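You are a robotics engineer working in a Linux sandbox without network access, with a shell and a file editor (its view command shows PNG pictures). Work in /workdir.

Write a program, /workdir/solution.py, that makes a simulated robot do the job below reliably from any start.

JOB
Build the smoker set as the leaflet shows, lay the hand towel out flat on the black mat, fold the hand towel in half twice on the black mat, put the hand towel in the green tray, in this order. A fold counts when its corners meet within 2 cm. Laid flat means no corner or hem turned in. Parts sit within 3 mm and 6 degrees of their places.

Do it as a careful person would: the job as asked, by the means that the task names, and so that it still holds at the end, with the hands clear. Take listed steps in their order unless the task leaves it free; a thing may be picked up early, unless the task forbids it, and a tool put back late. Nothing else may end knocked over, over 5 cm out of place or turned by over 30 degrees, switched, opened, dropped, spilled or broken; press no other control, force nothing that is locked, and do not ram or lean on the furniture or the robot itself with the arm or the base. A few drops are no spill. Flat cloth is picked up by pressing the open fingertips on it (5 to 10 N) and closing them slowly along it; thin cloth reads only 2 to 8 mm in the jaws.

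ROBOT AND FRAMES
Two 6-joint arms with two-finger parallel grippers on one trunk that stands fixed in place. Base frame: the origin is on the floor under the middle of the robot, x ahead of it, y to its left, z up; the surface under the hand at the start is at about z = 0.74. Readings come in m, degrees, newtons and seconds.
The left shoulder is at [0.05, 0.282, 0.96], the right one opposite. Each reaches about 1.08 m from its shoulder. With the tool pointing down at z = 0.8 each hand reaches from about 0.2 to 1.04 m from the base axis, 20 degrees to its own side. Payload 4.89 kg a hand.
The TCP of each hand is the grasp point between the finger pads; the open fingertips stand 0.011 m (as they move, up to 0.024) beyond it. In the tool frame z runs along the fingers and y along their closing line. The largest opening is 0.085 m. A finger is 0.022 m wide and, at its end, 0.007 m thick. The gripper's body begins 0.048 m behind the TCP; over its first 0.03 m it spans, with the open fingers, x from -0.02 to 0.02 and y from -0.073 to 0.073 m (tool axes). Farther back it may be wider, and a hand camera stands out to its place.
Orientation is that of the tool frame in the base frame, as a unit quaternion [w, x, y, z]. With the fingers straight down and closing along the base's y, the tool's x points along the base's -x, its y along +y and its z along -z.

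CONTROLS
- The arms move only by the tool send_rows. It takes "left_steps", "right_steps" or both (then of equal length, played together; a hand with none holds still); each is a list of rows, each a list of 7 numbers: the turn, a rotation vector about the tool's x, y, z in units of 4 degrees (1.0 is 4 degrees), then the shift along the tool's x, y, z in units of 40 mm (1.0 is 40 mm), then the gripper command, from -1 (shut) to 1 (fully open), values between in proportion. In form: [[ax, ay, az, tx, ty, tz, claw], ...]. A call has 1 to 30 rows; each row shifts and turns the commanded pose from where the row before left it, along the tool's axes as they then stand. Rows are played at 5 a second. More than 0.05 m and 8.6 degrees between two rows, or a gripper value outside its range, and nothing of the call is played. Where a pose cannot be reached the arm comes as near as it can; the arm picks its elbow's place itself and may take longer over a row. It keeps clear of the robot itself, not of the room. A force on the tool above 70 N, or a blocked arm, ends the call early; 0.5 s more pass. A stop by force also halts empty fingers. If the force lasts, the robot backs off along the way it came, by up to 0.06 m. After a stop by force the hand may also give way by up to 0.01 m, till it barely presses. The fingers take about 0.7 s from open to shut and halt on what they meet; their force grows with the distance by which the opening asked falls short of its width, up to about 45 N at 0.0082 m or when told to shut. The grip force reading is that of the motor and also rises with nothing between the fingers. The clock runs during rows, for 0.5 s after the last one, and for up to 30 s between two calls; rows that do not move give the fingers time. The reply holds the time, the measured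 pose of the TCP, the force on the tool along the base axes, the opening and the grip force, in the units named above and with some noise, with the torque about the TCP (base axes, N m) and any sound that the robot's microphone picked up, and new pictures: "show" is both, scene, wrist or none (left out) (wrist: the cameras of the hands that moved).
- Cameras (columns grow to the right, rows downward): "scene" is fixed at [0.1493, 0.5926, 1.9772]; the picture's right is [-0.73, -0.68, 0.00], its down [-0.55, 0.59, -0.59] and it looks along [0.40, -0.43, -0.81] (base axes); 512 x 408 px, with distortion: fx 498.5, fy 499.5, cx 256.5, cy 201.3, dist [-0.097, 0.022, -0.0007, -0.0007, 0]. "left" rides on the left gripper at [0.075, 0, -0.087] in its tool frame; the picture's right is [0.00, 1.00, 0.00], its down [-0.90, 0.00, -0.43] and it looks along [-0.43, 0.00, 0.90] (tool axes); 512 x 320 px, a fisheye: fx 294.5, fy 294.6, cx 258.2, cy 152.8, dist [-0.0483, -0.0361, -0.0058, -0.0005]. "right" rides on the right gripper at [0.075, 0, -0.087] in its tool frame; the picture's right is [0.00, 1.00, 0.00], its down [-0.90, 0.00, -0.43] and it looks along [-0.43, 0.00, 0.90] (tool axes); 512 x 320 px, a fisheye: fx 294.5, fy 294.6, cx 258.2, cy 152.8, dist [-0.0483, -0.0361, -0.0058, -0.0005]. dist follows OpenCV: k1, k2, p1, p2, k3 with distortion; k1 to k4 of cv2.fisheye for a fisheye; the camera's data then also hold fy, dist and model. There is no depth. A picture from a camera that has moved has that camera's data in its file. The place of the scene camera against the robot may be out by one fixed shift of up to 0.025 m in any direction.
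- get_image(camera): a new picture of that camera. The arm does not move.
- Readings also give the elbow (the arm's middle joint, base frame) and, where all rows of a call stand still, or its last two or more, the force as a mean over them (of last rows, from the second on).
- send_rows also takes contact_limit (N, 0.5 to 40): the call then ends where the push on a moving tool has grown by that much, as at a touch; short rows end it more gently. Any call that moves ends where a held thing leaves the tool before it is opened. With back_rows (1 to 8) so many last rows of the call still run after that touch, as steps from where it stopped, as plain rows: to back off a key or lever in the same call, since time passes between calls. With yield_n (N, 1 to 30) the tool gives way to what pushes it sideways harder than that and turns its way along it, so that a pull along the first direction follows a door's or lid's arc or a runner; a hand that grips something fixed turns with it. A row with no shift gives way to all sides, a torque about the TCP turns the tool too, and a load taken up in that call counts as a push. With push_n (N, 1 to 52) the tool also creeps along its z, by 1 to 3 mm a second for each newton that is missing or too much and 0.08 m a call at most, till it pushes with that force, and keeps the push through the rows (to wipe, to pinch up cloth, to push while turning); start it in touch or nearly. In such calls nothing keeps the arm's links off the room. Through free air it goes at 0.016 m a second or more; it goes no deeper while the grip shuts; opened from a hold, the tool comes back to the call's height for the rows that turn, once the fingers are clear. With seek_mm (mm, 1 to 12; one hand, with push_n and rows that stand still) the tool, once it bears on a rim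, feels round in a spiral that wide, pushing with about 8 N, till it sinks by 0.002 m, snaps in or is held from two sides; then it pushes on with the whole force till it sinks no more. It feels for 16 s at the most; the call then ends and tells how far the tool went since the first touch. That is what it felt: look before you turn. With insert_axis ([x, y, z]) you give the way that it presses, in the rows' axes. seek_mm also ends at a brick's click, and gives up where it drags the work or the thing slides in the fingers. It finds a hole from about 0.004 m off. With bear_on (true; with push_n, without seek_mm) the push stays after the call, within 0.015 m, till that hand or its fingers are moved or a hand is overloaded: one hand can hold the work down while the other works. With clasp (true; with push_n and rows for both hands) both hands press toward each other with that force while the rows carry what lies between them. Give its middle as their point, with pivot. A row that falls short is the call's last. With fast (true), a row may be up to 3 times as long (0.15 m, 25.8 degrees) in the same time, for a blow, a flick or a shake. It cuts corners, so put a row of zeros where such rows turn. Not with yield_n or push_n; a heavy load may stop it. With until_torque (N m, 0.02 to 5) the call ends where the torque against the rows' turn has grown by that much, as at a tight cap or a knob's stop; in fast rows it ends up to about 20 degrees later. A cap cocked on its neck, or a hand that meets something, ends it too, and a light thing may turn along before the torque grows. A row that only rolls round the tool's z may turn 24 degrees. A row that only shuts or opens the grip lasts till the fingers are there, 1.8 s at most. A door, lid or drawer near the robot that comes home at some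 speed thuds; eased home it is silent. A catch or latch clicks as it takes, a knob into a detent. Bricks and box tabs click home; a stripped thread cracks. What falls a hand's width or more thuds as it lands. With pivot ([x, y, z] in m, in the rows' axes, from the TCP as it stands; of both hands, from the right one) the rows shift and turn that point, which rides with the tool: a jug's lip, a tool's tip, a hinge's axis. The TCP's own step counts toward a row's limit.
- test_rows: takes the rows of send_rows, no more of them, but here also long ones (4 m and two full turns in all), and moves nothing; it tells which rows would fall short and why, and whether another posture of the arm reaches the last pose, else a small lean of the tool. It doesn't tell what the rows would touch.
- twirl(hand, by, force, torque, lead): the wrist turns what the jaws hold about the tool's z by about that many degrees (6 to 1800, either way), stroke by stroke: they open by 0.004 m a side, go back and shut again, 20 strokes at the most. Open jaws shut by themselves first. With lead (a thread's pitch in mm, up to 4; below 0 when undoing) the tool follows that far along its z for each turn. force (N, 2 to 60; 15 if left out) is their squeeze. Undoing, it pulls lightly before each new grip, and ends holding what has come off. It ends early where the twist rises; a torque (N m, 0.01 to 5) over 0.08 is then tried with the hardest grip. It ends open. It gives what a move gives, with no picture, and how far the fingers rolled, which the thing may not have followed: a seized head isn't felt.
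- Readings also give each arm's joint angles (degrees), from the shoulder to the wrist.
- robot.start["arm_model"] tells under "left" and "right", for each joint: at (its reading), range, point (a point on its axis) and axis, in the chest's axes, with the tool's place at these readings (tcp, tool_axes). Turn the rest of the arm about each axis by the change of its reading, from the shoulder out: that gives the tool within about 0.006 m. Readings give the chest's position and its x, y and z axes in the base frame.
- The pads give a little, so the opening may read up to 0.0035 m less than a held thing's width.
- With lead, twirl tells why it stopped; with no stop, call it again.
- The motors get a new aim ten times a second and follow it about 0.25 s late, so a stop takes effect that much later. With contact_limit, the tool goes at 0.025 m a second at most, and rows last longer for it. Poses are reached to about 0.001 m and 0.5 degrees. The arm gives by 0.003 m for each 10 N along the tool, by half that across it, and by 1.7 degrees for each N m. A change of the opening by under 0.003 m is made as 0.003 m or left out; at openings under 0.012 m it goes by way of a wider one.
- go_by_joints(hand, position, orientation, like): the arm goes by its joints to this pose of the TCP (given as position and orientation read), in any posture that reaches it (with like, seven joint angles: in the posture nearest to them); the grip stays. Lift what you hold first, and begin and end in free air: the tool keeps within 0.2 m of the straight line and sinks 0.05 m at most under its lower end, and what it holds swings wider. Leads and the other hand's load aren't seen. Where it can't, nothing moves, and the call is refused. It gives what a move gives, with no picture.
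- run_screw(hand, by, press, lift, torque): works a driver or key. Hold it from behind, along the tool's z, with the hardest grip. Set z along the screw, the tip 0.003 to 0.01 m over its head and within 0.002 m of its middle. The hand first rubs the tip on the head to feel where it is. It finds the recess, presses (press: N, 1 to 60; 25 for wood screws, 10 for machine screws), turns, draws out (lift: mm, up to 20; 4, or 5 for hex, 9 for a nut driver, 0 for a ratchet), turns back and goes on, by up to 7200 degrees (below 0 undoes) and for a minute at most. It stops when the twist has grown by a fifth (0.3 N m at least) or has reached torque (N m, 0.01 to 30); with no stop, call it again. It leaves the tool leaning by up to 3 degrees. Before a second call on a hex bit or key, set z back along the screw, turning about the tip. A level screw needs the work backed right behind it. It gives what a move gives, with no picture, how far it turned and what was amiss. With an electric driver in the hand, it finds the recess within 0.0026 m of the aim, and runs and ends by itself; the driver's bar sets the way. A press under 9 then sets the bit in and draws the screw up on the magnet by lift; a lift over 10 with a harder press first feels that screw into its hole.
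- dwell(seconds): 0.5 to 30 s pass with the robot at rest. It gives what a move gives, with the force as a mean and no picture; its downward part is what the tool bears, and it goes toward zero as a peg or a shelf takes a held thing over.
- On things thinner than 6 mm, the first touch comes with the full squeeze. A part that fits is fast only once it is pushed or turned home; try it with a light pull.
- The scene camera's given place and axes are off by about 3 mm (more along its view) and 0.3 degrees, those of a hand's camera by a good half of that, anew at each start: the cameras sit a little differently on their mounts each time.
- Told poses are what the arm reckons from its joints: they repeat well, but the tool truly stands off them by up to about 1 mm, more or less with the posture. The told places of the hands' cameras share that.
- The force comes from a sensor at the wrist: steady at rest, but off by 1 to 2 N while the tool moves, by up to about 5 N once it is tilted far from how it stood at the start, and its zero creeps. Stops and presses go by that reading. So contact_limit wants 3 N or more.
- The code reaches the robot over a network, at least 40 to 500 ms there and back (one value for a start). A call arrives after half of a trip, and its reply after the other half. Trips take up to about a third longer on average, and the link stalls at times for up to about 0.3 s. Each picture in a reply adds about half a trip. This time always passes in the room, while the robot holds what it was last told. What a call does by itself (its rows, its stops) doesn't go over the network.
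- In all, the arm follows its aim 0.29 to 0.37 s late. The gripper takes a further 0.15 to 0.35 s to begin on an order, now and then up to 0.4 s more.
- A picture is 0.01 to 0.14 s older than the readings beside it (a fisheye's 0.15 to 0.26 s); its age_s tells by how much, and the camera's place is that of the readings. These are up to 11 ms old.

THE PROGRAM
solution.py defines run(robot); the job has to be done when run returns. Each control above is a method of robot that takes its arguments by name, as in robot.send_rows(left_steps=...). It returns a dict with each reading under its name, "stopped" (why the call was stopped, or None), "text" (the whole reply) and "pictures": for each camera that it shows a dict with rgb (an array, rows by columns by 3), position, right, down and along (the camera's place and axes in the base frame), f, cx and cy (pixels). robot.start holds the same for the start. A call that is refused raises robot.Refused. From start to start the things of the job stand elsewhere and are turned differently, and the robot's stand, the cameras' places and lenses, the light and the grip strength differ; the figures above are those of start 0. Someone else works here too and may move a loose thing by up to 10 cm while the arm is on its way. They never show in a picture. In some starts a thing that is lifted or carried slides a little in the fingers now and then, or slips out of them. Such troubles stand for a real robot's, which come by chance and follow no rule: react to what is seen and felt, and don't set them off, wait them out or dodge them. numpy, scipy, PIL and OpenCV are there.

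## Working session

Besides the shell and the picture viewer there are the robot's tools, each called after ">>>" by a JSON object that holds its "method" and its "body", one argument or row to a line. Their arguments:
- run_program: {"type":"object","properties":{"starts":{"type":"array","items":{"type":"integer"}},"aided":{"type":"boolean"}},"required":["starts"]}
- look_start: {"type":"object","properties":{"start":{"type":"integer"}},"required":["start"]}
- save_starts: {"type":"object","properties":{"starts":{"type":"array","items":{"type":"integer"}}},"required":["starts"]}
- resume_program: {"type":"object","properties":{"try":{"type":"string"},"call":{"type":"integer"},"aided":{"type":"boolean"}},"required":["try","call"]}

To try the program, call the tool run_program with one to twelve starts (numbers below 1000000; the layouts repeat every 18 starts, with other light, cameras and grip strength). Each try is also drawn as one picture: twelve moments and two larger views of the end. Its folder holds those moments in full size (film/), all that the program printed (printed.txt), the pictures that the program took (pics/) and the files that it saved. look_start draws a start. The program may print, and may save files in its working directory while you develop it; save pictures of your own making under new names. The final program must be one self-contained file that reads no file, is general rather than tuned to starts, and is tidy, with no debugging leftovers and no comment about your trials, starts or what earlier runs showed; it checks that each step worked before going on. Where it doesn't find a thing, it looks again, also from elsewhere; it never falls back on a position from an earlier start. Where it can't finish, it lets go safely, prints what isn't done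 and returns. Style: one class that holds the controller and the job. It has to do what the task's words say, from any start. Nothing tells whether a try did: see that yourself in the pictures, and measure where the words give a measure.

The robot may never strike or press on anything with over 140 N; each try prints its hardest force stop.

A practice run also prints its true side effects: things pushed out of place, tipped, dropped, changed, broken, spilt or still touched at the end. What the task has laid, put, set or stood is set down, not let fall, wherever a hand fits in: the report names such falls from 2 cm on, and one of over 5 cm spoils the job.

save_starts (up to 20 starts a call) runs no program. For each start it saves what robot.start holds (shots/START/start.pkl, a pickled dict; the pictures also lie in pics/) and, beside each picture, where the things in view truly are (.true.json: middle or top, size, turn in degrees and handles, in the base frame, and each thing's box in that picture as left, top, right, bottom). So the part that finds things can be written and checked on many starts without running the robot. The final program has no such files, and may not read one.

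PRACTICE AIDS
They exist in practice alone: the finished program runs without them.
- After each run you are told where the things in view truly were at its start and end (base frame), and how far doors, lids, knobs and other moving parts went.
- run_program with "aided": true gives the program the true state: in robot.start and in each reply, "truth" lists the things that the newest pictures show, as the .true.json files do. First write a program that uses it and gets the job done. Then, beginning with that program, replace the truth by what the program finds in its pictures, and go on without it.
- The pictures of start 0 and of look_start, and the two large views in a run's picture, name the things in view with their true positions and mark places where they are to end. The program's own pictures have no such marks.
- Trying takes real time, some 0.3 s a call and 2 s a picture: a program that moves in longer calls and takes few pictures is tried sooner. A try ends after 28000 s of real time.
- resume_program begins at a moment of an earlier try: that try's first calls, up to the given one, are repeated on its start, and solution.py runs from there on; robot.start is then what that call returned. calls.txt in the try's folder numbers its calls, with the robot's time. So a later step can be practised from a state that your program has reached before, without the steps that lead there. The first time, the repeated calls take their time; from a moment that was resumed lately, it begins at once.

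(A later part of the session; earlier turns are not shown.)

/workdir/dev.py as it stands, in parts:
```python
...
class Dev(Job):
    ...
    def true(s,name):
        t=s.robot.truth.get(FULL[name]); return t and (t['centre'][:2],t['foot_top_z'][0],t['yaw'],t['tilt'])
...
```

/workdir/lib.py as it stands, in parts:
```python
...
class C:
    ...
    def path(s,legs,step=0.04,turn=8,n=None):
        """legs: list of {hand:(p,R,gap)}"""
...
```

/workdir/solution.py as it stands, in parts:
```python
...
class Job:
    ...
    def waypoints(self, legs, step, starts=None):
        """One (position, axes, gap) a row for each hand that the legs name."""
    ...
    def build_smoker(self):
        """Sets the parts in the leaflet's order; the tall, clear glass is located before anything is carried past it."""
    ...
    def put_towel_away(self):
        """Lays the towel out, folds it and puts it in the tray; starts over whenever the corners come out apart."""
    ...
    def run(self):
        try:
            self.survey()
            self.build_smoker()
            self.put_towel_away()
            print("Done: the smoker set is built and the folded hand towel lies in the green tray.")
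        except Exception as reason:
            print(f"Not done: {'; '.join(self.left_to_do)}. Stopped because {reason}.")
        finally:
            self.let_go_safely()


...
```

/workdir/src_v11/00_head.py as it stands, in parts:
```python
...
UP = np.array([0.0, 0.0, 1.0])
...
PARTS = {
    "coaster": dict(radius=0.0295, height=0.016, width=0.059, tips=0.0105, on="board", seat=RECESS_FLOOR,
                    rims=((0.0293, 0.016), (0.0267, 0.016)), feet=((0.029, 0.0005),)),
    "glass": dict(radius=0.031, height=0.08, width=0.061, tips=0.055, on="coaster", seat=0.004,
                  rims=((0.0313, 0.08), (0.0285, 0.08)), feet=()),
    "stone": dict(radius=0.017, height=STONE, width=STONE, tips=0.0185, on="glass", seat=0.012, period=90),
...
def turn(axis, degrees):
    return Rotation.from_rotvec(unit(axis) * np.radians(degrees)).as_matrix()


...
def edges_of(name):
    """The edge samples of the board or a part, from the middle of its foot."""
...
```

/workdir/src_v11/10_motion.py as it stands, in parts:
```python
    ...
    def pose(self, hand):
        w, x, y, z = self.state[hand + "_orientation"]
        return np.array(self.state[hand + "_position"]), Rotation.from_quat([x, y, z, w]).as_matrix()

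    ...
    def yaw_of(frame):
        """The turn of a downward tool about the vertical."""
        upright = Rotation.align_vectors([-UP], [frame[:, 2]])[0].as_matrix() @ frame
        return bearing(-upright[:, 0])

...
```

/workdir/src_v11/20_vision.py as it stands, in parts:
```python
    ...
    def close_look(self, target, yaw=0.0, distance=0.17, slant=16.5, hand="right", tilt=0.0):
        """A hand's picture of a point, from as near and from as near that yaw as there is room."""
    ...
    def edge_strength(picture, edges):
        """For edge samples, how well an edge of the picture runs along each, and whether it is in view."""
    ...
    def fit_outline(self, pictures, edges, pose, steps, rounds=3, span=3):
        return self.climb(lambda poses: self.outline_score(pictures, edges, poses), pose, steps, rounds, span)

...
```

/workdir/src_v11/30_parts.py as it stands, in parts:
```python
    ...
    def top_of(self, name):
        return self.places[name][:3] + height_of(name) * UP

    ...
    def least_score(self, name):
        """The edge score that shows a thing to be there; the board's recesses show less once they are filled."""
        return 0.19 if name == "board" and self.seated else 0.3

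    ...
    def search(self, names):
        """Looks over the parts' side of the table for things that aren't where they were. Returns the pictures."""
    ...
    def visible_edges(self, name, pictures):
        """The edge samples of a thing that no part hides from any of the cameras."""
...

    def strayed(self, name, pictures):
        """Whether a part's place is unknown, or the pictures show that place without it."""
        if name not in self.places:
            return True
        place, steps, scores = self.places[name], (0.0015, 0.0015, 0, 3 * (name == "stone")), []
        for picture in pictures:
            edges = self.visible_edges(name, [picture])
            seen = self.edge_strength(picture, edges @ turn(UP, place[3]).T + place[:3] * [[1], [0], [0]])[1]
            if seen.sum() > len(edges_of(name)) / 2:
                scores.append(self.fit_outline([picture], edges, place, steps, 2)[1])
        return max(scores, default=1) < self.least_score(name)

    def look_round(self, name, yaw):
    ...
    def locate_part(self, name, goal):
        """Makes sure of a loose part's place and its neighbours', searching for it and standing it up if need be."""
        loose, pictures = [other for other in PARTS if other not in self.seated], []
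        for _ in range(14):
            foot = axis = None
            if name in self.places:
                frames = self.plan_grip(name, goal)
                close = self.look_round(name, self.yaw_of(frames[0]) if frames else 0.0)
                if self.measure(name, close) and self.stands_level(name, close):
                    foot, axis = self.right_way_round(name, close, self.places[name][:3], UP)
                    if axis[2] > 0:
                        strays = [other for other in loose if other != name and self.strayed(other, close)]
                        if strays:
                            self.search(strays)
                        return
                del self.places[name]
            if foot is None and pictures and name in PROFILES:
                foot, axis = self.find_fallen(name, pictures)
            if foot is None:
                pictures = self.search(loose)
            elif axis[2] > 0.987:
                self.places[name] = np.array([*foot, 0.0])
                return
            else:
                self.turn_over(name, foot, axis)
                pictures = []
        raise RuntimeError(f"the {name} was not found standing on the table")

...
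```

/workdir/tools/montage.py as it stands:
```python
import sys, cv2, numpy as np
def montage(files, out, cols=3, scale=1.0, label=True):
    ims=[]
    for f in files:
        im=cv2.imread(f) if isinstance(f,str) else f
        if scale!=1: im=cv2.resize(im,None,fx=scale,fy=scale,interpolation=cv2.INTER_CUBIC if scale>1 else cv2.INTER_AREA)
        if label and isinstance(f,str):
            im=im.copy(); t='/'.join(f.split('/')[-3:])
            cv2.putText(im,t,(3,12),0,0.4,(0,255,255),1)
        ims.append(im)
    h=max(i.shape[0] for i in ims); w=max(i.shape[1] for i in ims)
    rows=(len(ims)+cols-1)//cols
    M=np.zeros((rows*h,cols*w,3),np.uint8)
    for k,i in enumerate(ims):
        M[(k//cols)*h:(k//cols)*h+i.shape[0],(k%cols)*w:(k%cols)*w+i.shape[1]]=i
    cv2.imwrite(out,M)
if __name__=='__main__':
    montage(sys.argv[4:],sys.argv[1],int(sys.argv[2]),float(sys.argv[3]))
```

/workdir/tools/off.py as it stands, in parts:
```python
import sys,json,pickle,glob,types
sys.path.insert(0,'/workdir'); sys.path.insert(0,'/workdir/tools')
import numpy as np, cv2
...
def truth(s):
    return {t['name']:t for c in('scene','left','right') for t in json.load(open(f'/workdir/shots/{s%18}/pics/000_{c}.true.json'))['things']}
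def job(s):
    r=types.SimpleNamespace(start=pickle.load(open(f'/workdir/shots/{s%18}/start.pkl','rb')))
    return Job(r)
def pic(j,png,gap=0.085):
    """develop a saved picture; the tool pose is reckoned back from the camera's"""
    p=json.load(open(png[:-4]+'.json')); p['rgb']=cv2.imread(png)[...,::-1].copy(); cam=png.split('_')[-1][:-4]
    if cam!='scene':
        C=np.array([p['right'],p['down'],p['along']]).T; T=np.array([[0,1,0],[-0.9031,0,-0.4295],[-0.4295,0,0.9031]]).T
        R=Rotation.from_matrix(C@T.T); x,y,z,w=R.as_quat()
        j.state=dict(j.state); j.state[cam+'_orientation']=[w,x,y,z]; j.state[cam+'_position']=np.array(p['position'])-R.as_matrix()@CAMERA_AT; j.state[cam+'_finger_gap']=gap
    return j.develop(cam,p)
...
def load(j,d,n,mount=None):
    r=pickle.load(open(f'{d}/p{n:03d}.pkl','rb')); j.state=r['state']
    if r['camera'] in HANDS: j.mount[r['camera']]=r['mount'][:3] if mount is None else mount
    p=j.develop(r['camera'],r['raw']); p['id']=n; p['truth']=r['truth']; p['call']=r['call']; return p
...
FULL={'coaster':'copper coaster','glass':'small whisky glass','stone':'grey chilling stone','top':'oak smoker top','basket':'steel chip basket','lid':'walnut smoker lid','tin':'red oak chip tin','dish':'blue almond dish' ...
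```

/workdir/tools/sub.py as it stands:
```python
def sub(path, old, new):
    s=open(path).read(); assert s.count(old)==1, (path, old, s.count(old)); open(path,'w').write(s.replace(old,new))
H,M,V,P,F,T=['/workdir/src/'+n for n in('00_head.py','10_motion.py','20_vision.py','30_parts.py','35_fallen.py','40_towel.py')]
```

View /workdir/runs/021_start178/film.png

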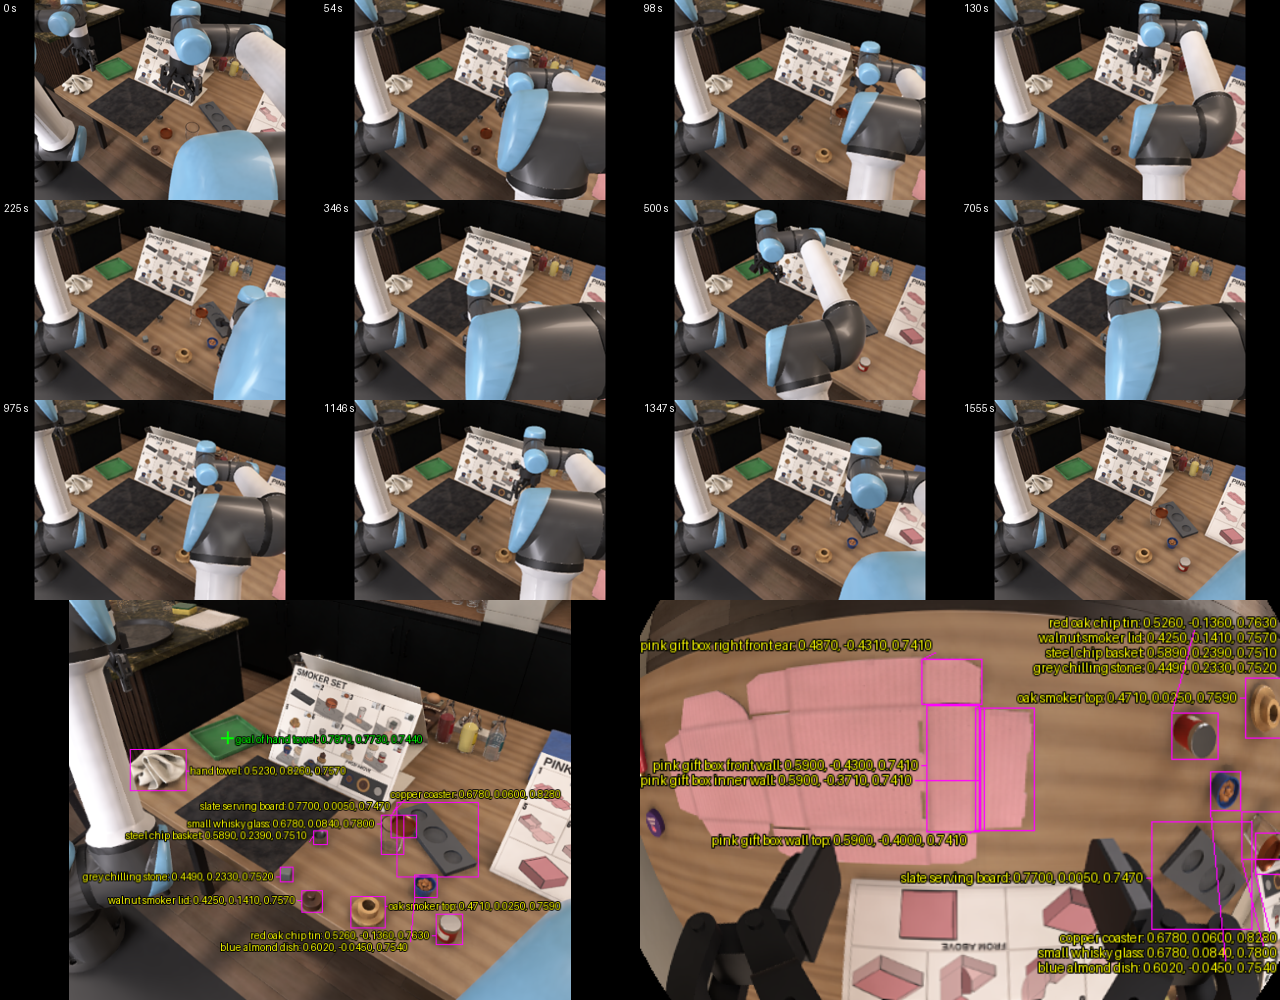

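```bash
cd /workdir && python3 - <<'E'
import cv2,numpy as np,glob,json
fs=sorted(glob.glob('runs/021_start178/pics/*right.png'))
fs=[f for f in fs if 20<=int(f.split('/')[-1][:3])<=62]
t=[]
for f in fs:
    im=cv2.imread(f); p=json.load(open(f[:-4]+'.json')); cv2.putText(im,f.split('/')[-1][:3]+' '+str(np.round(p['position'],3)),(5,20),0,.6,(0,255,255),2); t.append(im)
while len(t)%3: t.append(t[0]*0)
cv2.imwrite('view/a.png',np.vstack([np.hstack(t[i:i+3]) for i in range(0,len(t),3)]))
print(fs)
E
cat src/10_motion.py
```

```text
['runs/021_start178/pics/021_right.png', 'runs/021_start178/pics/023_right.png', 'runs/021_start178/pics/027_right.png', 'runs/021_start178/pics/030_right.png', 'runs/021_start178/pics/033_right.png', 'runs/021_start178/pics/036_right.png', 'runs/021_start178/pics/038_right.png', 'runs/021_start178/pics/048_right.png', 'runs/021_start178/pics/050_right.png', 'runs/021_start178/pics/053_right.png', 'runs/021_start178/pics/057_right.png', 'runs/021_start178/pics/060_right.png', 'runs/021_start178/pics/062_right.png']
    # ------------------------------------------------------------------ moving

    def pose(self, hand):
        w, x, y, z = self.state[hand + "_orientation"]
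        return np.array(self.state[hand + "_position"]), Rotation.from_quat([x, y, z, w]).as_matrix()

    def opening(self, hand):
        return self.state[hand + "_finger_gap"]

    @staticmethod
    def shoulder(hand):
        return np.array([0.06, 0.42 * SIDE[hand], 0.96])

    def wrist(self, hand, position, frame):
        """The three wrist joints, from the tool's side on, and the level direction across the arm's plane."""
        last = position - 0.242 * frame[:, 2]
        out = last - self.shoulder(hand)
        swing = bearing(out) + SIDE[hand] * np.degrees(np.arcsin(min(1, 0.133 / np.hypot(*out[:2]))))
        across = at(heading(swing + 90), 0)
        middle = last - 0.1 * unit(np.cross(frame[:, 2], across))
        return last, middle, middle + 0.133 * SIDE[hand] * across, across

    def posture(self, hand, position, frame):
        """For a pose of the tool, how far upper arm and forearm must stretch, and the last joint's angle."""
        *_, first, across = self.wrist(hand, position, frame)
        return np.linalg.norm(first - self.shoulder(hand)), bearing((across @ frame[:, 1], -across @ frame[:, 0]))

    def arm_balls(self, hand, position, frame, *_):
        """Balls (x, y, z, radius) that cover an arm and its hand."""
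        last, middle, first, across = self.wrist(hand, position, frame)
        shoulder, inward = self.shoulder(hand), -0.138 * SIDE[hand] * across
        stretch, line = np.linalg.norm(first - shoulder), unit(first - shoulder)
        along = min(UPPER_ARM, (UPPER_ARM ** 2 - FOREARM ** 2 + stretch ** 2) / (2 * stretch))
        elbow = shoulder + along * line + np.sqrt(UPPER_ARM ** 2 - along ** 2) * np.cross(line, across)
        tool = position + np.array([(0, 0, 0), (0, 0, -0.08), (0, 0.05, -0.05), (0, -0.05, -0.05), CAMERA_AT]) @ frame.T
        links = ((shoulder + inward, elbow + inward, 0.066), (elbow + inward, elbow, 0.06), (elbow, first, 0.045),
                 (first - inward / 7, middle, 0.045), (middle, last, 0.045), (last - 0.02 * frame[:, 2], tool[1], 0.05),
                 (tool[2], tool[3], 0.025), (tool[0], tool[1], 0.02), (tool[4], tool[1], 0.03))
        return np.concatenate([np.linspace([*start, radius], [*end, radius], 9) for start, end, radius in links])

    def arms_apart(self, poses):
        """The least distance between the arms, with the hands at {hand: (position, axes)} or where they are."""
        left, right = (self.arm_balls(hand, *(poses.get(hand) or self.pose(hand))) for hand in HANDS)
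        return (np.linalg.norm(left[:, None, :3] - right[:, :3], axis=-1) - left[:, None, 3] - right[:, 3]).min()

    def room_along(self, ways):
        return min(self.arms_apart(dict(zip(ways, poses))) for poses in zip(*ways.values()))

    def reaches(self, hand, position, frame, *_):
        """Whether the arm gets to a pose with some bend left in its elbow and some turn in its wrist."""
        stretch, roll = self.posture(hand, position, frame)
        return stretch < FULL_STRETCH and abs(roll) < FULL_ROLL

    def within_reach(self, hand, point, frame, beyond=0.0):
        """The pose with a point so far along the fingers, leaned outward and rolled back as little as the arm needs."""
        outward = at(heading(bearing(point - self.shoulder(hand)) - 90), 0)
        for lean in range(0, 62, 2):
            leaned = turn(outward, lean) @ frame
            position = point - beyond * leaned[:, 2]
            stretch, roll = self.posture(hand, position, leaned)
            if stretch < FULL_STRETCH:
                break
        return position, leaned @ turn(UP, roll - np.clip(roll, -FULL_ROLL, FULL_ROLL))

    def turning(self, hand, start, goal):
        """The tilt and the roll from one pose to another; the roll goes the way round that the wrist's range allows."""
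        relative = start[1].T @ goal[1]
        tilt = Rotation.align_vectors([relative[:, 2]], [UP])[0]
        roll = bearing(tilt.inv().apply(relative[:, 0]))
        expected = self.posture(hand, *start[:2])[1] - self.posture(hand, *goal[:2])[1]
        return tilt.as_rotvec(), expected + wrap(roll - expected)

    def waypoints(self, legs, step, starts=None):
        """One (position, axes, gap) a row for each hand that the legs name."""
        hands = [hand for hand in HANDS if any(hand in leg for leg in legs)]
        now = {hand: (*(starts[hand] if starts else self.pose(hand)), self.gap[hand]) for hand in hands}
        ways = {hand: [] for hand in hands}
        for leg in legs:
            goal, turns, count = {}, {}, leg.get("rows", 1)
            for hand, old in now.items():
                asked = (*leg.get(hand, ()), None, None, None)
                goal[hand] = tuple(o if a is None else a for o, a in zip(old, asked))
                tilt, roll = turns[hand] = self.turning(hand, old, goal[hand])
                count = max(count, np.linalg.norm(goal[hand][0] - old[0]) / leg.get("step", step),
                            np.hypot(np.degrees(np.linalg.norm(tilt)), roll) / 8)
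            count = int(np.ceil(count - 1e-6))
            for hand, old in now.items():
                tilt, roll = turns[hand]
                for part in np.arange(1, count + 1) / count:
                    ways[hand].append((old[0] + (goal[hand][0] - old[0]) * part,
                                       old[1] @ Rotation.from_rotvec(tilt * part).as_matrix() @ turn(UP, roll * part),
                                       old[2] + (goal[hand][2] - old[2]) * part))
            now = goal
        return ways

    @staticmethod
    def rows(start, way):
        rows = []
        for (position, frame, *_), (ahead, turned, gap) in zip([start] + way, way):
            spin = np.degrees(Rotation.from_matrix(frame.T @ turned).as_rotvec()) / 4
            shift = frame.T @ (ahead - position) / 0.04
            rows.append([float(v) for v in (*spin, *shift, np.clip(2 * gap / OPEN - 1, -1, 1))])
        return rows

    def move(self, *legs, step=0.04, **options):
        """Plays legs, each {hand: (position, axes, gap)} with None for 'as it is'. True if the hands got there."""
        ways = self.waypoints(legs, step)
        if self.room_along(ways) < min(0.025, self.arms_apart({}) - 0.002):
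            return False
        rows = {hand: self.rows(self.pose(hand), way) for hand, way in ways.items()}
        count = len(next(iter(ways.values())))
        for first in range(0, count, 30):
            steps = {hand + "_steps": rows[hand][first:first + 30] for hand in ways}
            self.state = self.robot.send_rows(**steps, **options)
            aims = {hand: way[:first + 30][-1] for hand, way in ways.items()}
            self.gap.update({hand: aim[2] for hand, aim in aims.items()})
            if self.state["stopped"] or any(np.linalg.norm(aim[0] - self.pose(hand)[0]) > 0.025 for hand, aim in aims.items()):
                return False
        return True

    def travel(self, goals, height=0.24, step=0.04, rests=1):
        """Takes hands to {hand: (position, axes, gap)}: up, across at the least clear level over a height, and down."""
        for level in self.table + np.arange(height, 0.38, 0.015):
            rise, cross = {}, {}
            for hand, (position, frame, *gap) in goals.items():
                start, held = self.pose(hand)
                rise[hand] = self.within_reach(hand, at(start, max(start[2], level)), held)
                cross[hand] = (*self.within_reach(hand, at(position, max(position[2], level)), frame), *gap)
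            ways = self.waypoints([cross], 0.02, rise).values()
            if all(self.hand_clearance(*pose) > 0.012 for way in ways for pose in way):
                break
        return self.move(rise, cross, goals, {"rows": rests}, step=step)

    @staticmethod
    def yaw_of(frame):
        """The turn of a downward tool about the vertical."""
        upright = Rotation.align_vectors([-UP], [frame[:, 2]])[0].as_matrix() @ frame
        return bearing(-upright[:, 0])

    def rest(self, *hands):
        """Parks hands high at their own sides, out of the other's way."""
        goals = {hand: (np.array([0.5, SIDE[hand] * max(0.42, SIDE[hand] * self.mat[1] + 0.4), self.table + 0.3]),
                        downward(), OPEN) for hand in hands}
        goals = {hand: goal for hand, goal in goals.items() if np.linalg.norm(goal[0] - self.pose(hand)[0]) > 0.02}
        if goals and not self.travel(goals):
            for hand in [*goals, *goals]:
                self.travel({hand: goals[hand]})

    def approach(self, goals, height, rests=1):
        """Travels with empty hands; if that fails, goes again by way of the parking places."""
        if self.travel(goals, height, rests=rests):
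            return True
        self.rest(*HANDS)
        return self.travel(goals, height, rests=rests)
```

View /workdir/view/a.png

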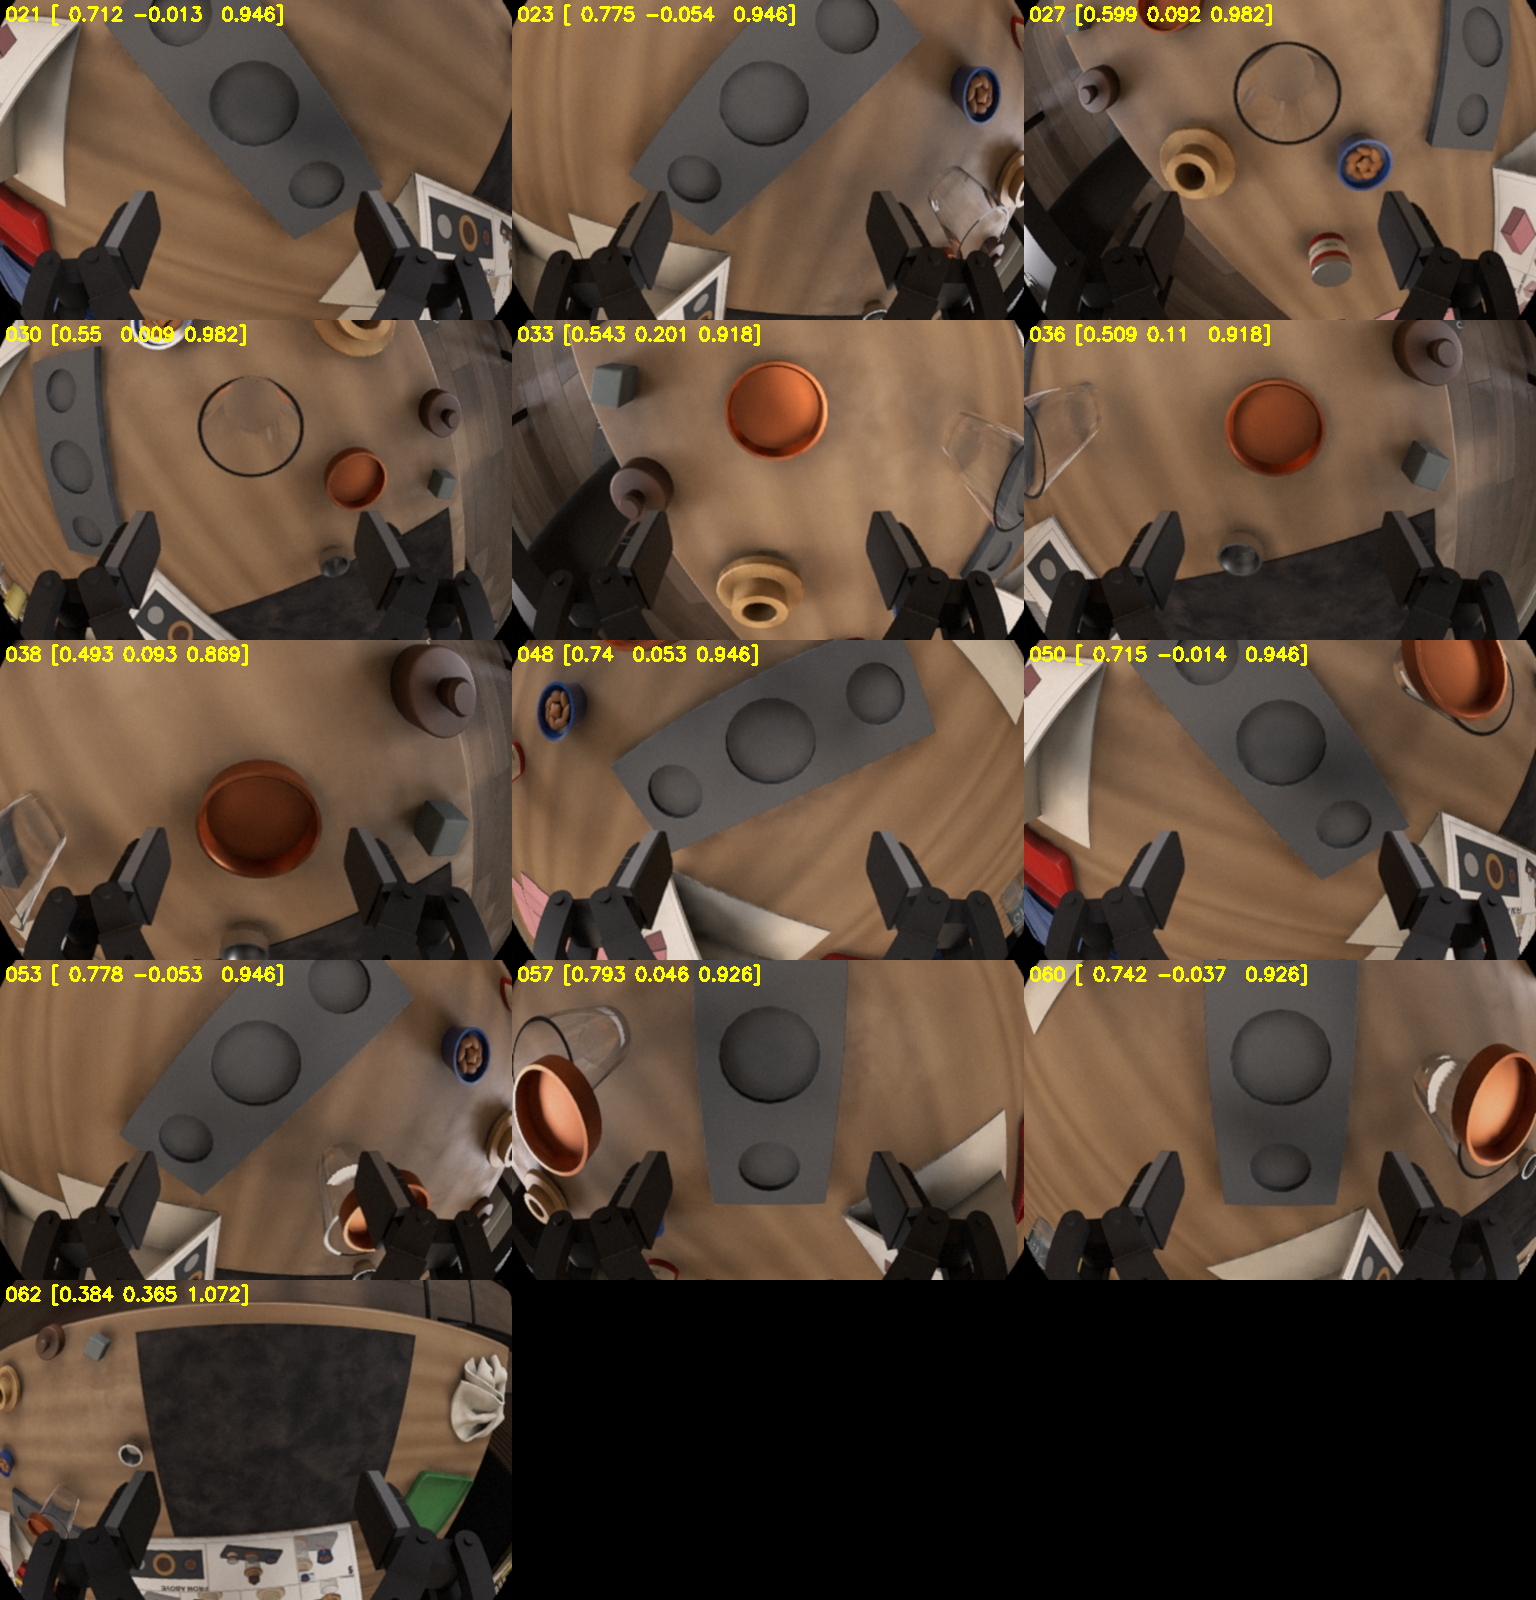

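```bash
cd /workdir && grep -n "def view_pose" -A48 src/20_vision.py; cat final.sh; cat tools/dry.py | head -60
```

```text
30:    def view_pose(self, hand, target, distance, yaw=0.0, slant=16.5, tilt=0.0):
31-        """A pose from which the hand's camera sees a point, its sight slanted that far from the fingers' way."""
32-        sight = turn([0, 1, 0], -slant) @ UP
33-        outward = at(heading(bearing(target - self.shoulder(hand)) - 90), 0)
34-        for lean in range(0, 62, 2):
35-            frame = turn(outward, lean) @ downward(yaw, tilt, yaw)
36-            position = target - frame @ (sight * distance + CAMERA_AT)
37-            if self.posture(hand, position, frame)[0] < FULL_STRETCH:
38-                break
39-        return position, frame, OPEN
40-
41-    def look(self, views, height=0.24):
42-        """Takes hands to their viewing poses and returns their pictures."""
43-        self.approach(views, height, 2)
44-        return [self.snap(hand) for hand in views]
45-
46-    def close_look(self, target, yaw=0.0, distance=0.17, slant=16.5, hand="right", tilt=0.0):
47-        """A hand's picture of a point, from as near and from as near that yaw as there is room."""
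48-        options = itertools.product((0, 0.03, 0.06, 0.1, 0.15, 0.2), (0, 30, -30, 60, -60, 90, -90))
49-        for farther, swing in sorted(options, key=lambda option: option[0] + abs(option[1]) / 600):
50-            pose = self.view_pose(hand, target, distance + farther, yaw + swing, slant, tilt)
51-            if self.reaches(hand, *pose) and self.hand_clearance(*pose) > 0.015:
52-                break
53-        return self.look({hand: pose}, 0.125)[0]
54-
55-    @staticmethod
56-    def rectify(picture, grid, z):
57-        """The colours of a level raster as a picture shows them, and where it shows them."""
58-        pixels = project(picture, at(grid, z))
59-        return sample(picture["colour"], pixels), sample(picture["clear"], pixels) > 0.99
60-
61-    @staticmethod
62-    def tints(colour):
63-        """Brightness, red against blue, and green against both, as logarithms."""
64-        red, green, blue = np.moveaxis(np.log(colour + 4), -1, 0)
65-        return green, red - blue, 2 * green - red - blue
66-
67-    @staticmethod
68-    def edge_strength(picture, edges):
69-        """For edge samples, how well an edge of the picture runs along each, and whether it is in view."""
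70-        points, tangents, sides = np.moveaxis(edges, -2, 0)
71-        pixels = project(picture, points)
72-        along = unit(project(picture, points + 0.001 * tangents) - pixels)
73-        dx, dy = (sample(slope, pixels) for slope in picture["slopes"])
74-        across = np.linalg.norm(dx * along[..., 1:] - dy * along[..., :1], axis=-1)
75-        astray = np.linalg.norm(dx * along[..., :1] + dy * along[..., 1:], axis=-1)
76-        sight = unit(picture["position"] - points)
77-        seen = (sample(picture["clear"], pixels) > 0.99) & ((sight * sides).sum(-1) >= 0.12 * sides.any(-1))
78-        return (across - astray) / (across + astray + 0.08) * seen, seen
#!/bin/bash
cd /workdir; ./build.sh
python3 - <<'P'
import re
s=open('/workdir/main.py').read()
s=s.replace("    def note(self, *_):\n        pass\n\n","")
s=re.sub(r'^ *self\.note\(.*\n','',s,flags=re.M)
s=re.sub(r'\n+(    # -{20,} )',r'\n\n\1',s)
s=re.sub(r'\n+def run\(robot\)',r'\n\n\ndef run(robot)',s)
assert 'note(' not in s
open('/workdir/solution.py','w').write(s)
P
python3 -m pyflakes solution.py 2>&1 | head; wc solution.py; awk '{ if (length($0)>132) print NR": "length($0) }' solution.py
"""kinematic dry run with a fake robot and true places"""
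from off import *
import os,time,traceback
os.chdir('/tmp')
class Fake:
    Refused=Exception
    def __init__(s,start): s.start=start; s.st={k:v for k,v in start.items() if k!='pictures'}; s.t=0; s.width=0.004; s.bad={}
    def flag(s,k,v): s.bad[k]=v if k not in s.bad else min(s.bad[k],v)
    def send_rows(s,**k):
        st=dict(s.st); st['stopped']=None; j=s.j; n=len(next(v for a,v in k.items() if 'steps' in a)); P={}
        for h in HANDS:
            w,x,y,z=st[h+'_orientation']; P[h]=[np.array(st[h+'_position']),Rotation.from_quat([x,y,z,w]),st[h+'_finger_gap']]
        for i in range(n):
            for h in HANDS:
                if h+'_steps' in k:
                    r=k[h+'_steps'][i]; p,R,_=P[h]
                    assert np.linalg.norm(r[:3])*4<=8.6 and np.linalg.norm(r[3:6])*0.04<=0.05,r
                    p=p+R.apply(np.array(r[3:6])*0.04); R=R*Rotation.from_rotvec(np.radians(np.array(r[:3])*4)); g=max((r[6]+1)/2*OPEN,s.width if r[6]<-0.999 else 0); P[h]=[p,R,g]
                    a,b=j.posture(h,p,R.as_matrix())
                    if a>0.812: s.flag((j.stage,h,'reach',[f.name for f in traceback.extract_stack()][-3]),-round(float(a),3))
                    if abs(b)>172: s.flag((j.stage,h,'roll'),-round(abs(b)))
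                    if j.stage not in PARTS:
                        c=j.hand_clearance(p,R.as_matrix(),g)
                        if c<0.006: s.flag((j.stage,h,'clear'),round(float(c),3))
            for h in HANDS:
                if h+'_steps' in k:
                    B=j.arm_balls(h,P[h][0],P[h][1].as_matrix())[:54]
                    for nm in ('lid','top','tin'):
                        if nm in j.places and nm in j.seated:
                            a=np.maximum(j.beside(B[:,:3],nm),0); u=np.maximum(B[:,2]-j.top_of(nm)[2],0); c=np.hypot(a,u)-B[:,3]
                            if c.min()<0.07: s.flag((j.stage,h,'ARM',nm,int(c.argmin())//9),round(float(c.min()),3)); os.environ.get('V') and nm=='lid' and print('\n',j.stage,[f.name for f in traceback.extract_stack()][-4],P[h][0].round(3),P[h][1].as_matrix()[:,2].round(2),B[c.argmin()].round(3),round(c.min(),3),end='')
            d=j.arms_apart({h:(P[h][0],P[h][1].as_matrix()) for h in HANDS})
            if d<0.036: s.flag((j.stage,'arms'),round(float(d),3))
            if k.get('contact_limit')==3 and np.linalg.norm((P['left'][0]-P['right'][0]))>0.256: st['stopped']='contact'; break
        for h in HANDS:
            x,y,z,w=P[h][1].as_quat(); st[h+'_orientation']=[w,x,y,z]; st[h+'_position']=P[h][0]; st[h+'_finger_gap']=P[h][2]
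        s.t+=n*0.2+0.8; s.st=st; return st
class J(Job):
    stage=None
    def snap(s,c): return {'tool':s.pose(c)}
    def measure(s,*a): return True
    def stands_level(s,*a): return True
    def strayed(s,*a): return False
    def right_way_round(s,n,p,f,a): return f,a
    def calibrate(s):
        for yaw in(-60,20,100): p=s.close_look(s.top_of('board'),yaw,0.2)
        return True
    def read_tin(s):
        for yaw in(-120,0,120): p=s.close_look(s.places['tin'][:3]+0.022*UP,yaw,0.2,42); print('<%d %.2f>'%(s.yaw_of(p['tool'][1]),p['tool'][0][2]-0.74),end='')
    def move_aside(s,name): s.stage=name; s.robot.width=PARTS[name]['width']; super().move_aside(name); print('ASIDE',name,np.round(s.in_mat_frame(s.places[name]),2)); s.stage='push'
    def place_part(s,name): s.stage=name; s.robot.width=PARTS[name]['width']; super().place_part(name); s.stage='push'
    def take(s,name,frame): print(name,round(s.yaw_of(frame)),round(np.degrees(frame[2,0])),end=' '); return super().take(name,frame)
    def corner_points(s,p,*a): print('<%d %d %.3f>'%(s.yaw_of(p['tool'][1]),np.degrees(np.arccos(-p['tool'][1][2,2])),p['tool'][0][2]-0.74),end='')
    def find_tray(s,*a): return s.places['tray']
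    def move(s,*a,**k):
        t=s.robot.t; r=super().move(*a,**k)
        if t==s.robot.t: print('REFUSED',s.stage,[f.name for f in traceback.extract_stack()][-3:-1],end=' ')
        return r
    def let_go(s,hands,*a):
        if s.stage in('lay','fold1'): print('lean',round(np.degrees(np.arccos(-s.pose('right')[1][2,2]))),end=' ')
```

```bash
cd /workdir/tools && cat > /tmp/e22.py <<'E'
import sys; sys.path.insert(0,'/workdir/tools')
from sub import *
sub(P,'''    def strayed(self, name, pictures):
        """Whether a part's place is unknown, or the pictures show that place without it."""
        if name not in self.places:
            return True
        place, steps, scores = self.places[name], (0.0015, 0.0015, 0, 3 * (name == "stone")), []
        for picture in pictures:
            edges = self.visible_edges(name, [picture])
            seen = self.edge_strength(picture, edges @ turn(UP, place[3]).T + place[:3] * [[1], [0], [0]])[1]
            if seen.sum() > len(edges_of(name)) / 2:
                scores.append(self.fit_outline([picture], edges, place, steps, 2)[1])
        return max(scores, default=1) < self.least_score(name)
''','''    def shown_in_place(self, name, picture):
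        """Whether a picture shows a part where it is thought to stand."""
        place, edges = self.places[name], self.visible_edges(name, [picture])
        seen = self.edge_strength(picture, edges @ turn(UP, place[3]).T + place[:3] * [[1], [0], [0]])[1]
        steps = (0.0015, 0.0015, 0, 3 * (name == "stone"))
        return (seen.sum() > len(edges_of(name)) / 2
                and self.fit_outline([picture], edges, place, steps, 2)[1] > self.least_score(name))

    def confirm_places(self, names, pictures):
        """Makes sure that loose parts still stand where they did: looks at any that the pictures don't show there."""
        strays = [name for name in names if name not in self.places]
        for name in names:
            if name in self.places and not any(self.shown_in_place(name, picture) for picture in pictures):
                pictures = [self.close_look(self.top_of(name), self.yaw_of(self.pose("right")[1]), 0.28), *pictures]
                if not self.shown_in_place(name, pictures[0]):
                    strays.append(name)
        if strays:
            self.search(strays)
''')
sub(P,'''                        strays = [other for other in loose if other != name and self.strayed(other, close)]
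                        if strays:
                            self.search(strays)
                        return
''','''                        return self.confirm_places([other for other in loose if other != name], close)
''')
E
python3 /tmp/e22.py && cd /workdir && ./final.sh | tail -3; grep -n "^PARTS" -A16 src/00_head.py; grep -n "SEARCH_ORDER =" src/00_head.py
cat > tools/tshown.py <<'E'
from off import *
import time
# scores of the parts at their true start places in the early pictures of run 021
for s in [int(a) for a in sys.argv[1:]]:
    j=job(s); T=truth(s); j.table=0.74
    files=sorted(glob.glob(f'/workdir/runs/021_start{s}/pics/*right.png'))[1:11]
    for n,f in FULL.items():
        if f in T:
            t=T[f]; j.places[n]=np.array([*t['middle'][:2],0.74,t.get('turn',t.get('turned',0))]) 
    for f in files:
        p=pic(j,f); t=time.time()
        print(s,f[-13:-10],np.round(p['position'],2),[n for n in PARTS if n in j.places and j.shown_in_place(n,p)],'%.2f'%(time.time()-t))
E
cd tools; python3 -c "
import json;print(json.load(open('/workdir/shots/16/pics/000_scene.true.json'))['things'][1])"; python3 tshown.py 178 175 2>&1 | tail -24
```

```text
python3.13: No module named pyflakes
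  1972  13486 114594 solution.py
54:PARTS = {
55-    "coaster": dict(radius=0.0295, height=0.016, width=0.059, tips=0.0105, on="board", seat=RECESS_FLOOR,
56-                    rims=((0.0293, 0.016), (0.0267, 0.016)), feet=((0.029, 0.0005),)),
57-    "glass": dict(radius=0.031, height=0.08, width=0.061, tips=0.055, on="coaster", seat=0.004,
58-                  rims=((0.0313, 0.08), (0.0285, 0.08)), feet=()),
59-    "stone": dict(radius=0.017, height=STONE, width=STONE, tips=0.0185, on="glass", seat=0.012, period=90),
60-    "top": dict(radius=0.036, height=0.038, width=0.045, tips=0.022, on="glass", seat=0.072,
61-                rims=((0.0134, 0.037), (0.0223, 0.038), (0.036, 0.017)), feet=((0.0365, 0.0085),)),
62-    "basket": dict(radius=0.0165, height=0.023, width=0.032, tips=0.014, on="top", seat=0.026,
63-                   rims=((0.0168, 0.023), (0.0145, 0.023)), feet=((0.012, 0.0005),)),
64-    "lid": dict(radius=0.0225, height=0.034, width=0.044, tips=0.005, on="top", seat=0.038,
65-                rims=((0.022, 0.018), (0.009, 0.0315)), feet=((0.0225, 0.0005),)),
66-    "tin": dict(radius=0.022, height=0.047, width=0.043, tips=0.028, on="board", seat=RECESS_FLOOR, period=360,
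67-                rims=((0.0211, 0.047),), feet=((0.0204, 0.0005), (0.021, 0.038))),
68-    "dish": dict(radius=0.025, height=0.028, width=0.049, tips=0.016, on="board", seat=RECESS_FLOOR,
69-                 rims=((0.0226, 0.0275), (0.0249, 0.027)), feet=((0.0206, 0.0005),)),
70-}
85:SEARCH_ORDER = ("board", "glass", "top", "dish", "coaster", "tin", "basket", "lid", "stone")
{'name': 'copper coaster', 'centre': [0.533, 0.16, 0.748], 'size': [0.059, 0.059, 0.016], 'yaw': -117.0, 'tilt': 0, 'foot_top_z': [0.74, 0.756], 'box': [316, 200, 331, 211]}
Traceback (most recent call last):
  File "/workdir/tools/tshown.py", line 9, in <module>
    t=T[f]; j.places[n]=np.array([*t['middle'][:2],0.74,t.get('turn',t.get('turned',0))])
                                   ~^^^^^^^^^^
KeyError: 'middle'
```

```bash
cd /workdir/tools; sed -i "s/t\['middle'\]/t['centre']/; s/t.get('turn',t.get('turned',0))/t['yaw']/" tshown.py; python3 tshown.py 178 175 184 190 2>&1 | tail -44
```

```text
178 003 [0.4  0.18 1.1 ] ['coaster', 'glass', 'stone', 'top', 'basket', 'lid', 'tin', 'dish'] 0.08
178 007 [ 0.4  -0.05  1.1 ] ['coaster', 'glass', 'stone', 'top', 'basket', 'lid', 'tin', 'dish'] 0.07
178 010 [ 0.6  -0.05  1.1 ] ['glass', 'basket', 'dish'] 0.03
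178 014 [0.6  0.18 1.1 ] ['glass', 'basket', 'dish'] 0.03
178 018 [0.74 0.05 0.95] ['dish'] 0.02
178 021 [ 0.71 -0.01  0.95] [] 0.03
178 023 [ 0.77 -0.05  0.95] ['dish'] 0.02
178 027 [0.6  0.09 0.98] ['glass', 'stone', 'top', 'lid', 'tin', 'dish'] 0.06
178 030 [0.55 0.01 0.98] ['coaster', 'glass', 'stone', 'basket', 'lid'] 0.06
178 033 [0.54 0.2  0.92] ['coaster', 'stone', 'top', 'lid'] 0.06
175 003 [ 0.5  -0.23  1.1 ] ['coaster', 'stone', 'top', 'basket', 'lid', 'tin', 'dish'] 0.07
175 007 [ 0.5  -0.46  1.1 ] ['coaster', 'glass', 'stone', 'top', 'basket', 'lid', 'tin', 'dish'] 0.07
175 010 [ 0.7  -0.46  1.1 ] ['coaster', 'glass', 'stone', 'top', 'basket'] 0.06
175 014 [ 0.7  -0.23  1.1 ] ['glass', 'stone', 'top', 'dish'] 0.06
175 018 [ 0.78 -0.24  0.95] ['stone', 'dish'] 0.05
175 021 [ 0.76 -0.31  0.95] [] 0.02
175 023 [ 0.82 -0.35  0.95] ['stone', 'lid'] 0.05
175 027 [ 0.86 -0.48  0.98] ['coaster', 'glass', 'stone', 'top'] 0.06
175 030 [ 0.77 -0.5   0.98] ['glass', 'stone'] 0.04
175 033 [ 0.72 -0.24  0.92] ['coaster', 'basket', 'tin'] 0.03
184 003 [ 0.5  -0.13  1.1 ] ['coaster', 'glass', 'stone', 'top', 'basket', 'lid', 'tin', 'dish'] 0.07
184 007 [ 0.51 -0.36  1.1 ] ['coaster', 'glass', 'stone', 'top', 'basket', 'lid', 'tin', 'dish'] 0.07
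184 010 [ 0.71 -0.36  1.1 ] ['stone', 'lid', 'dish'] 0.05
184 014 [ 0.71 -0.13  1.1 ] ['lid', 'tin', 'dish'] 0.03
184 018 [ 0.76 -0.02  0.95] ['coaster', 'stone', 'top', 'lid'] 0.07
184 021 [ 0.73 -0.09  0.95] ['lid', 'dish'] 0.03
184 023 [ 0.8  -0.13  0.95] ['coaster', 'stone', 'basket'] 0.06
184 027 [ 0.64 -0.47  0.98] ['glass', 'top'] 0.03
184 030 [ 0.55 -0.48  0.98] ['glass', 'stone', 'top', 'tin'] 0.06
184 033 [ 0.85 -0.28  0.94] ['coaster', 'stone', 'lid'] 0.05
190 003 [ 0.41 -0.28  1.1 ] ['glass', 'stone', 'top', 'basket', 'lid', 'tin', 'dish'] 0.07
190 007 [ 0.41 -0.51  1.1 ] ['coaster', 'glass', 'stone', 'top', 'lid', 'tin', 'dish'] 0.07
190 010 [ 0.61 -0.51  1.1 ] ['coaster', 'glass', 'basket', 'tin'] 0.04
190 014 [ 0.61 -0.28  1.1 ] ['coaster', 'glass', 'basket', 'dish'] 0.03
190 018 [ 0.73 -0.32  0.95] ['dish'] 0.02
190 021 [ 0.71 -0.39  0.95] ['basket'] 0.02
190 023 [ 0.77 -0.43  0.95] ['stone', 'basket', 'dish'] 0.06
190 027 [ 0.64 -0.61  0.98] ['glass', 'stone', 'top', 'lid', 'dish'] 0.10
190 030 [ 0.54 -0.61  0.98] ['glass', 'top', 'dish'] 0.08
190 033 [ 0.76 -0.51  0.92] ['coaster', 'dish'] 0.04
```

```bash
cd /workdir && cp solution.py solution_023.py && python3 - <<'E'
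s=open('solution.py').read()
s=s.replace("            self.put_towel_away()\n","")
s=s.replace('''        ways = self.waypoints(legs, step)
        if self.room_along''','''        if self.state["time"] > 560 and not getattr(self, "late", 0):
            self.late = 1
            raise RuntimeError("practice time cap")
        ways = self.waypoints(legs, step)
        if self.room_along''')
s=s.replace('''        if strays:
            self.search(strays)
''','''        if strays:
            print("strays", round(self.state["time"]), strays)
            self.search(strays)
''')
s=s.replace('''            self.build_smoker()
''','''            self.build_smoker()
            for yaw in (0, 180):
                self.close_look(self.top_of("lid"), yaw, 0.25, 30, tilt=20)
''') if 0 else s
open('solution.py','w').write(s)
E
diff solution.py solution_023.py; cd tools; cat > /tmp/t.py <<'E'
import sys; sys.path.insert(0,'/workdir/tools')
from off import *
s=178; j=job(s); T=truth(s); j.table=0.74
for n,f in FULL.items():
    if f in T: t=T[f]; j.places[n]=np.array([*t['centre'][:2],0.74,t['yaw']])
for f in sorted(glob.glob(f'/workdir/runs/021_start{s}/pics/*right.png'))[18:40]:
    p=pic(j,f); print(f[-13:-10],[n for n in ('glass','coaster','top') if j.shown_in_place(n,p)],end=';')
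E
python3 /tmp/t.py; echo
```

```text
377,379d376
<         if self.state["time"] > 560 and not getattr(self, "late", 0):
<             self.late = 1
<             raise RuntimeError("practice time cap")
877d873
<             print("strays", round(self.state["time"]), strays)
1966a1963
>             self.put_towel_away()
062 [];065 ['top'];067 ['top'];069 [];072 [];074 [];077 [];079 ['top'];081 ['top'];084 [];086 [];088 [];091 [];093 [];096 [];098 ['top'];100 [];104 [];106 ['top'];108 [];112 [];114 ['top'];
```

```bash
cd /workdir && python3 - <<'E'
s=open('solution_023.py').read()
s=s.replace("            self.put_towel_away()\n",'''            if "truth" in self.robot.start:
                raise RuntimeError("this practice try ends after the smoker set")
            self.put_towel_away()
''')
s=s.replace('''        ways = self.waypoints(legs, step)
        if self.room_along''','''        if "truth" in self.robot.start and self.state["time"] > 560 and not getattr(self, "late", 0):
            self.late = 1
            raise RuntimeError("practice time cap")
        ways = self.waypoints(legs, step)
        if self.room_along''')
s=s.replace('''        if strays:
            self.search(strays)
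''','''        if strays:
            print("strays", round(self.state["time"]), strays)
            self.search(strays)
''')
open('solution.py','w').write(s)
E
diff solution.py solution_023.py; python3 -c "import ast;ast.parse(open('/workdir/solution.py').read())"; grep -n "def __init__" -A16 solution.py
```

```text
377,379d376
<         if "truth" in self.robot.start and self.state["time"] > 560 and not getattr(self, "late", 0):
<             self.late = 1
<             raise RuntimeError("practice time cap")
877d873
<             print("strays", round(self.state["time"]), strays)
1967,1968d1962
<             if "truth" in self.robot.start:
<                 raise RuntimeError("this practice try ends after the smoker set")
254:    def __init__(self, robot):
255-        self.robot = robot
256-        self.state = robot.start
257-        self.gap = {hand: OPEN for hand in HANDS}
258-        self.mount = {hand: np.zeros(3) for hand in HANDS}
259-        self.wood_tint = {}
260-        self.table = TABLE
261-        self.mat = self.mat_yaw = None
262-        self.table_near = self.table_left = None
263-        self.places = {}
264-        self.seated = []
265-        self.load = np.zeros((0, 3))
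266-        self.stands = None
267-        self.landings = [[np.array([-0.008, 0.005])], [np.zeros(2)]]
268-        self.left_to_do = STEPS
269-        self.random = np.random.default_rng(0)
270-
```

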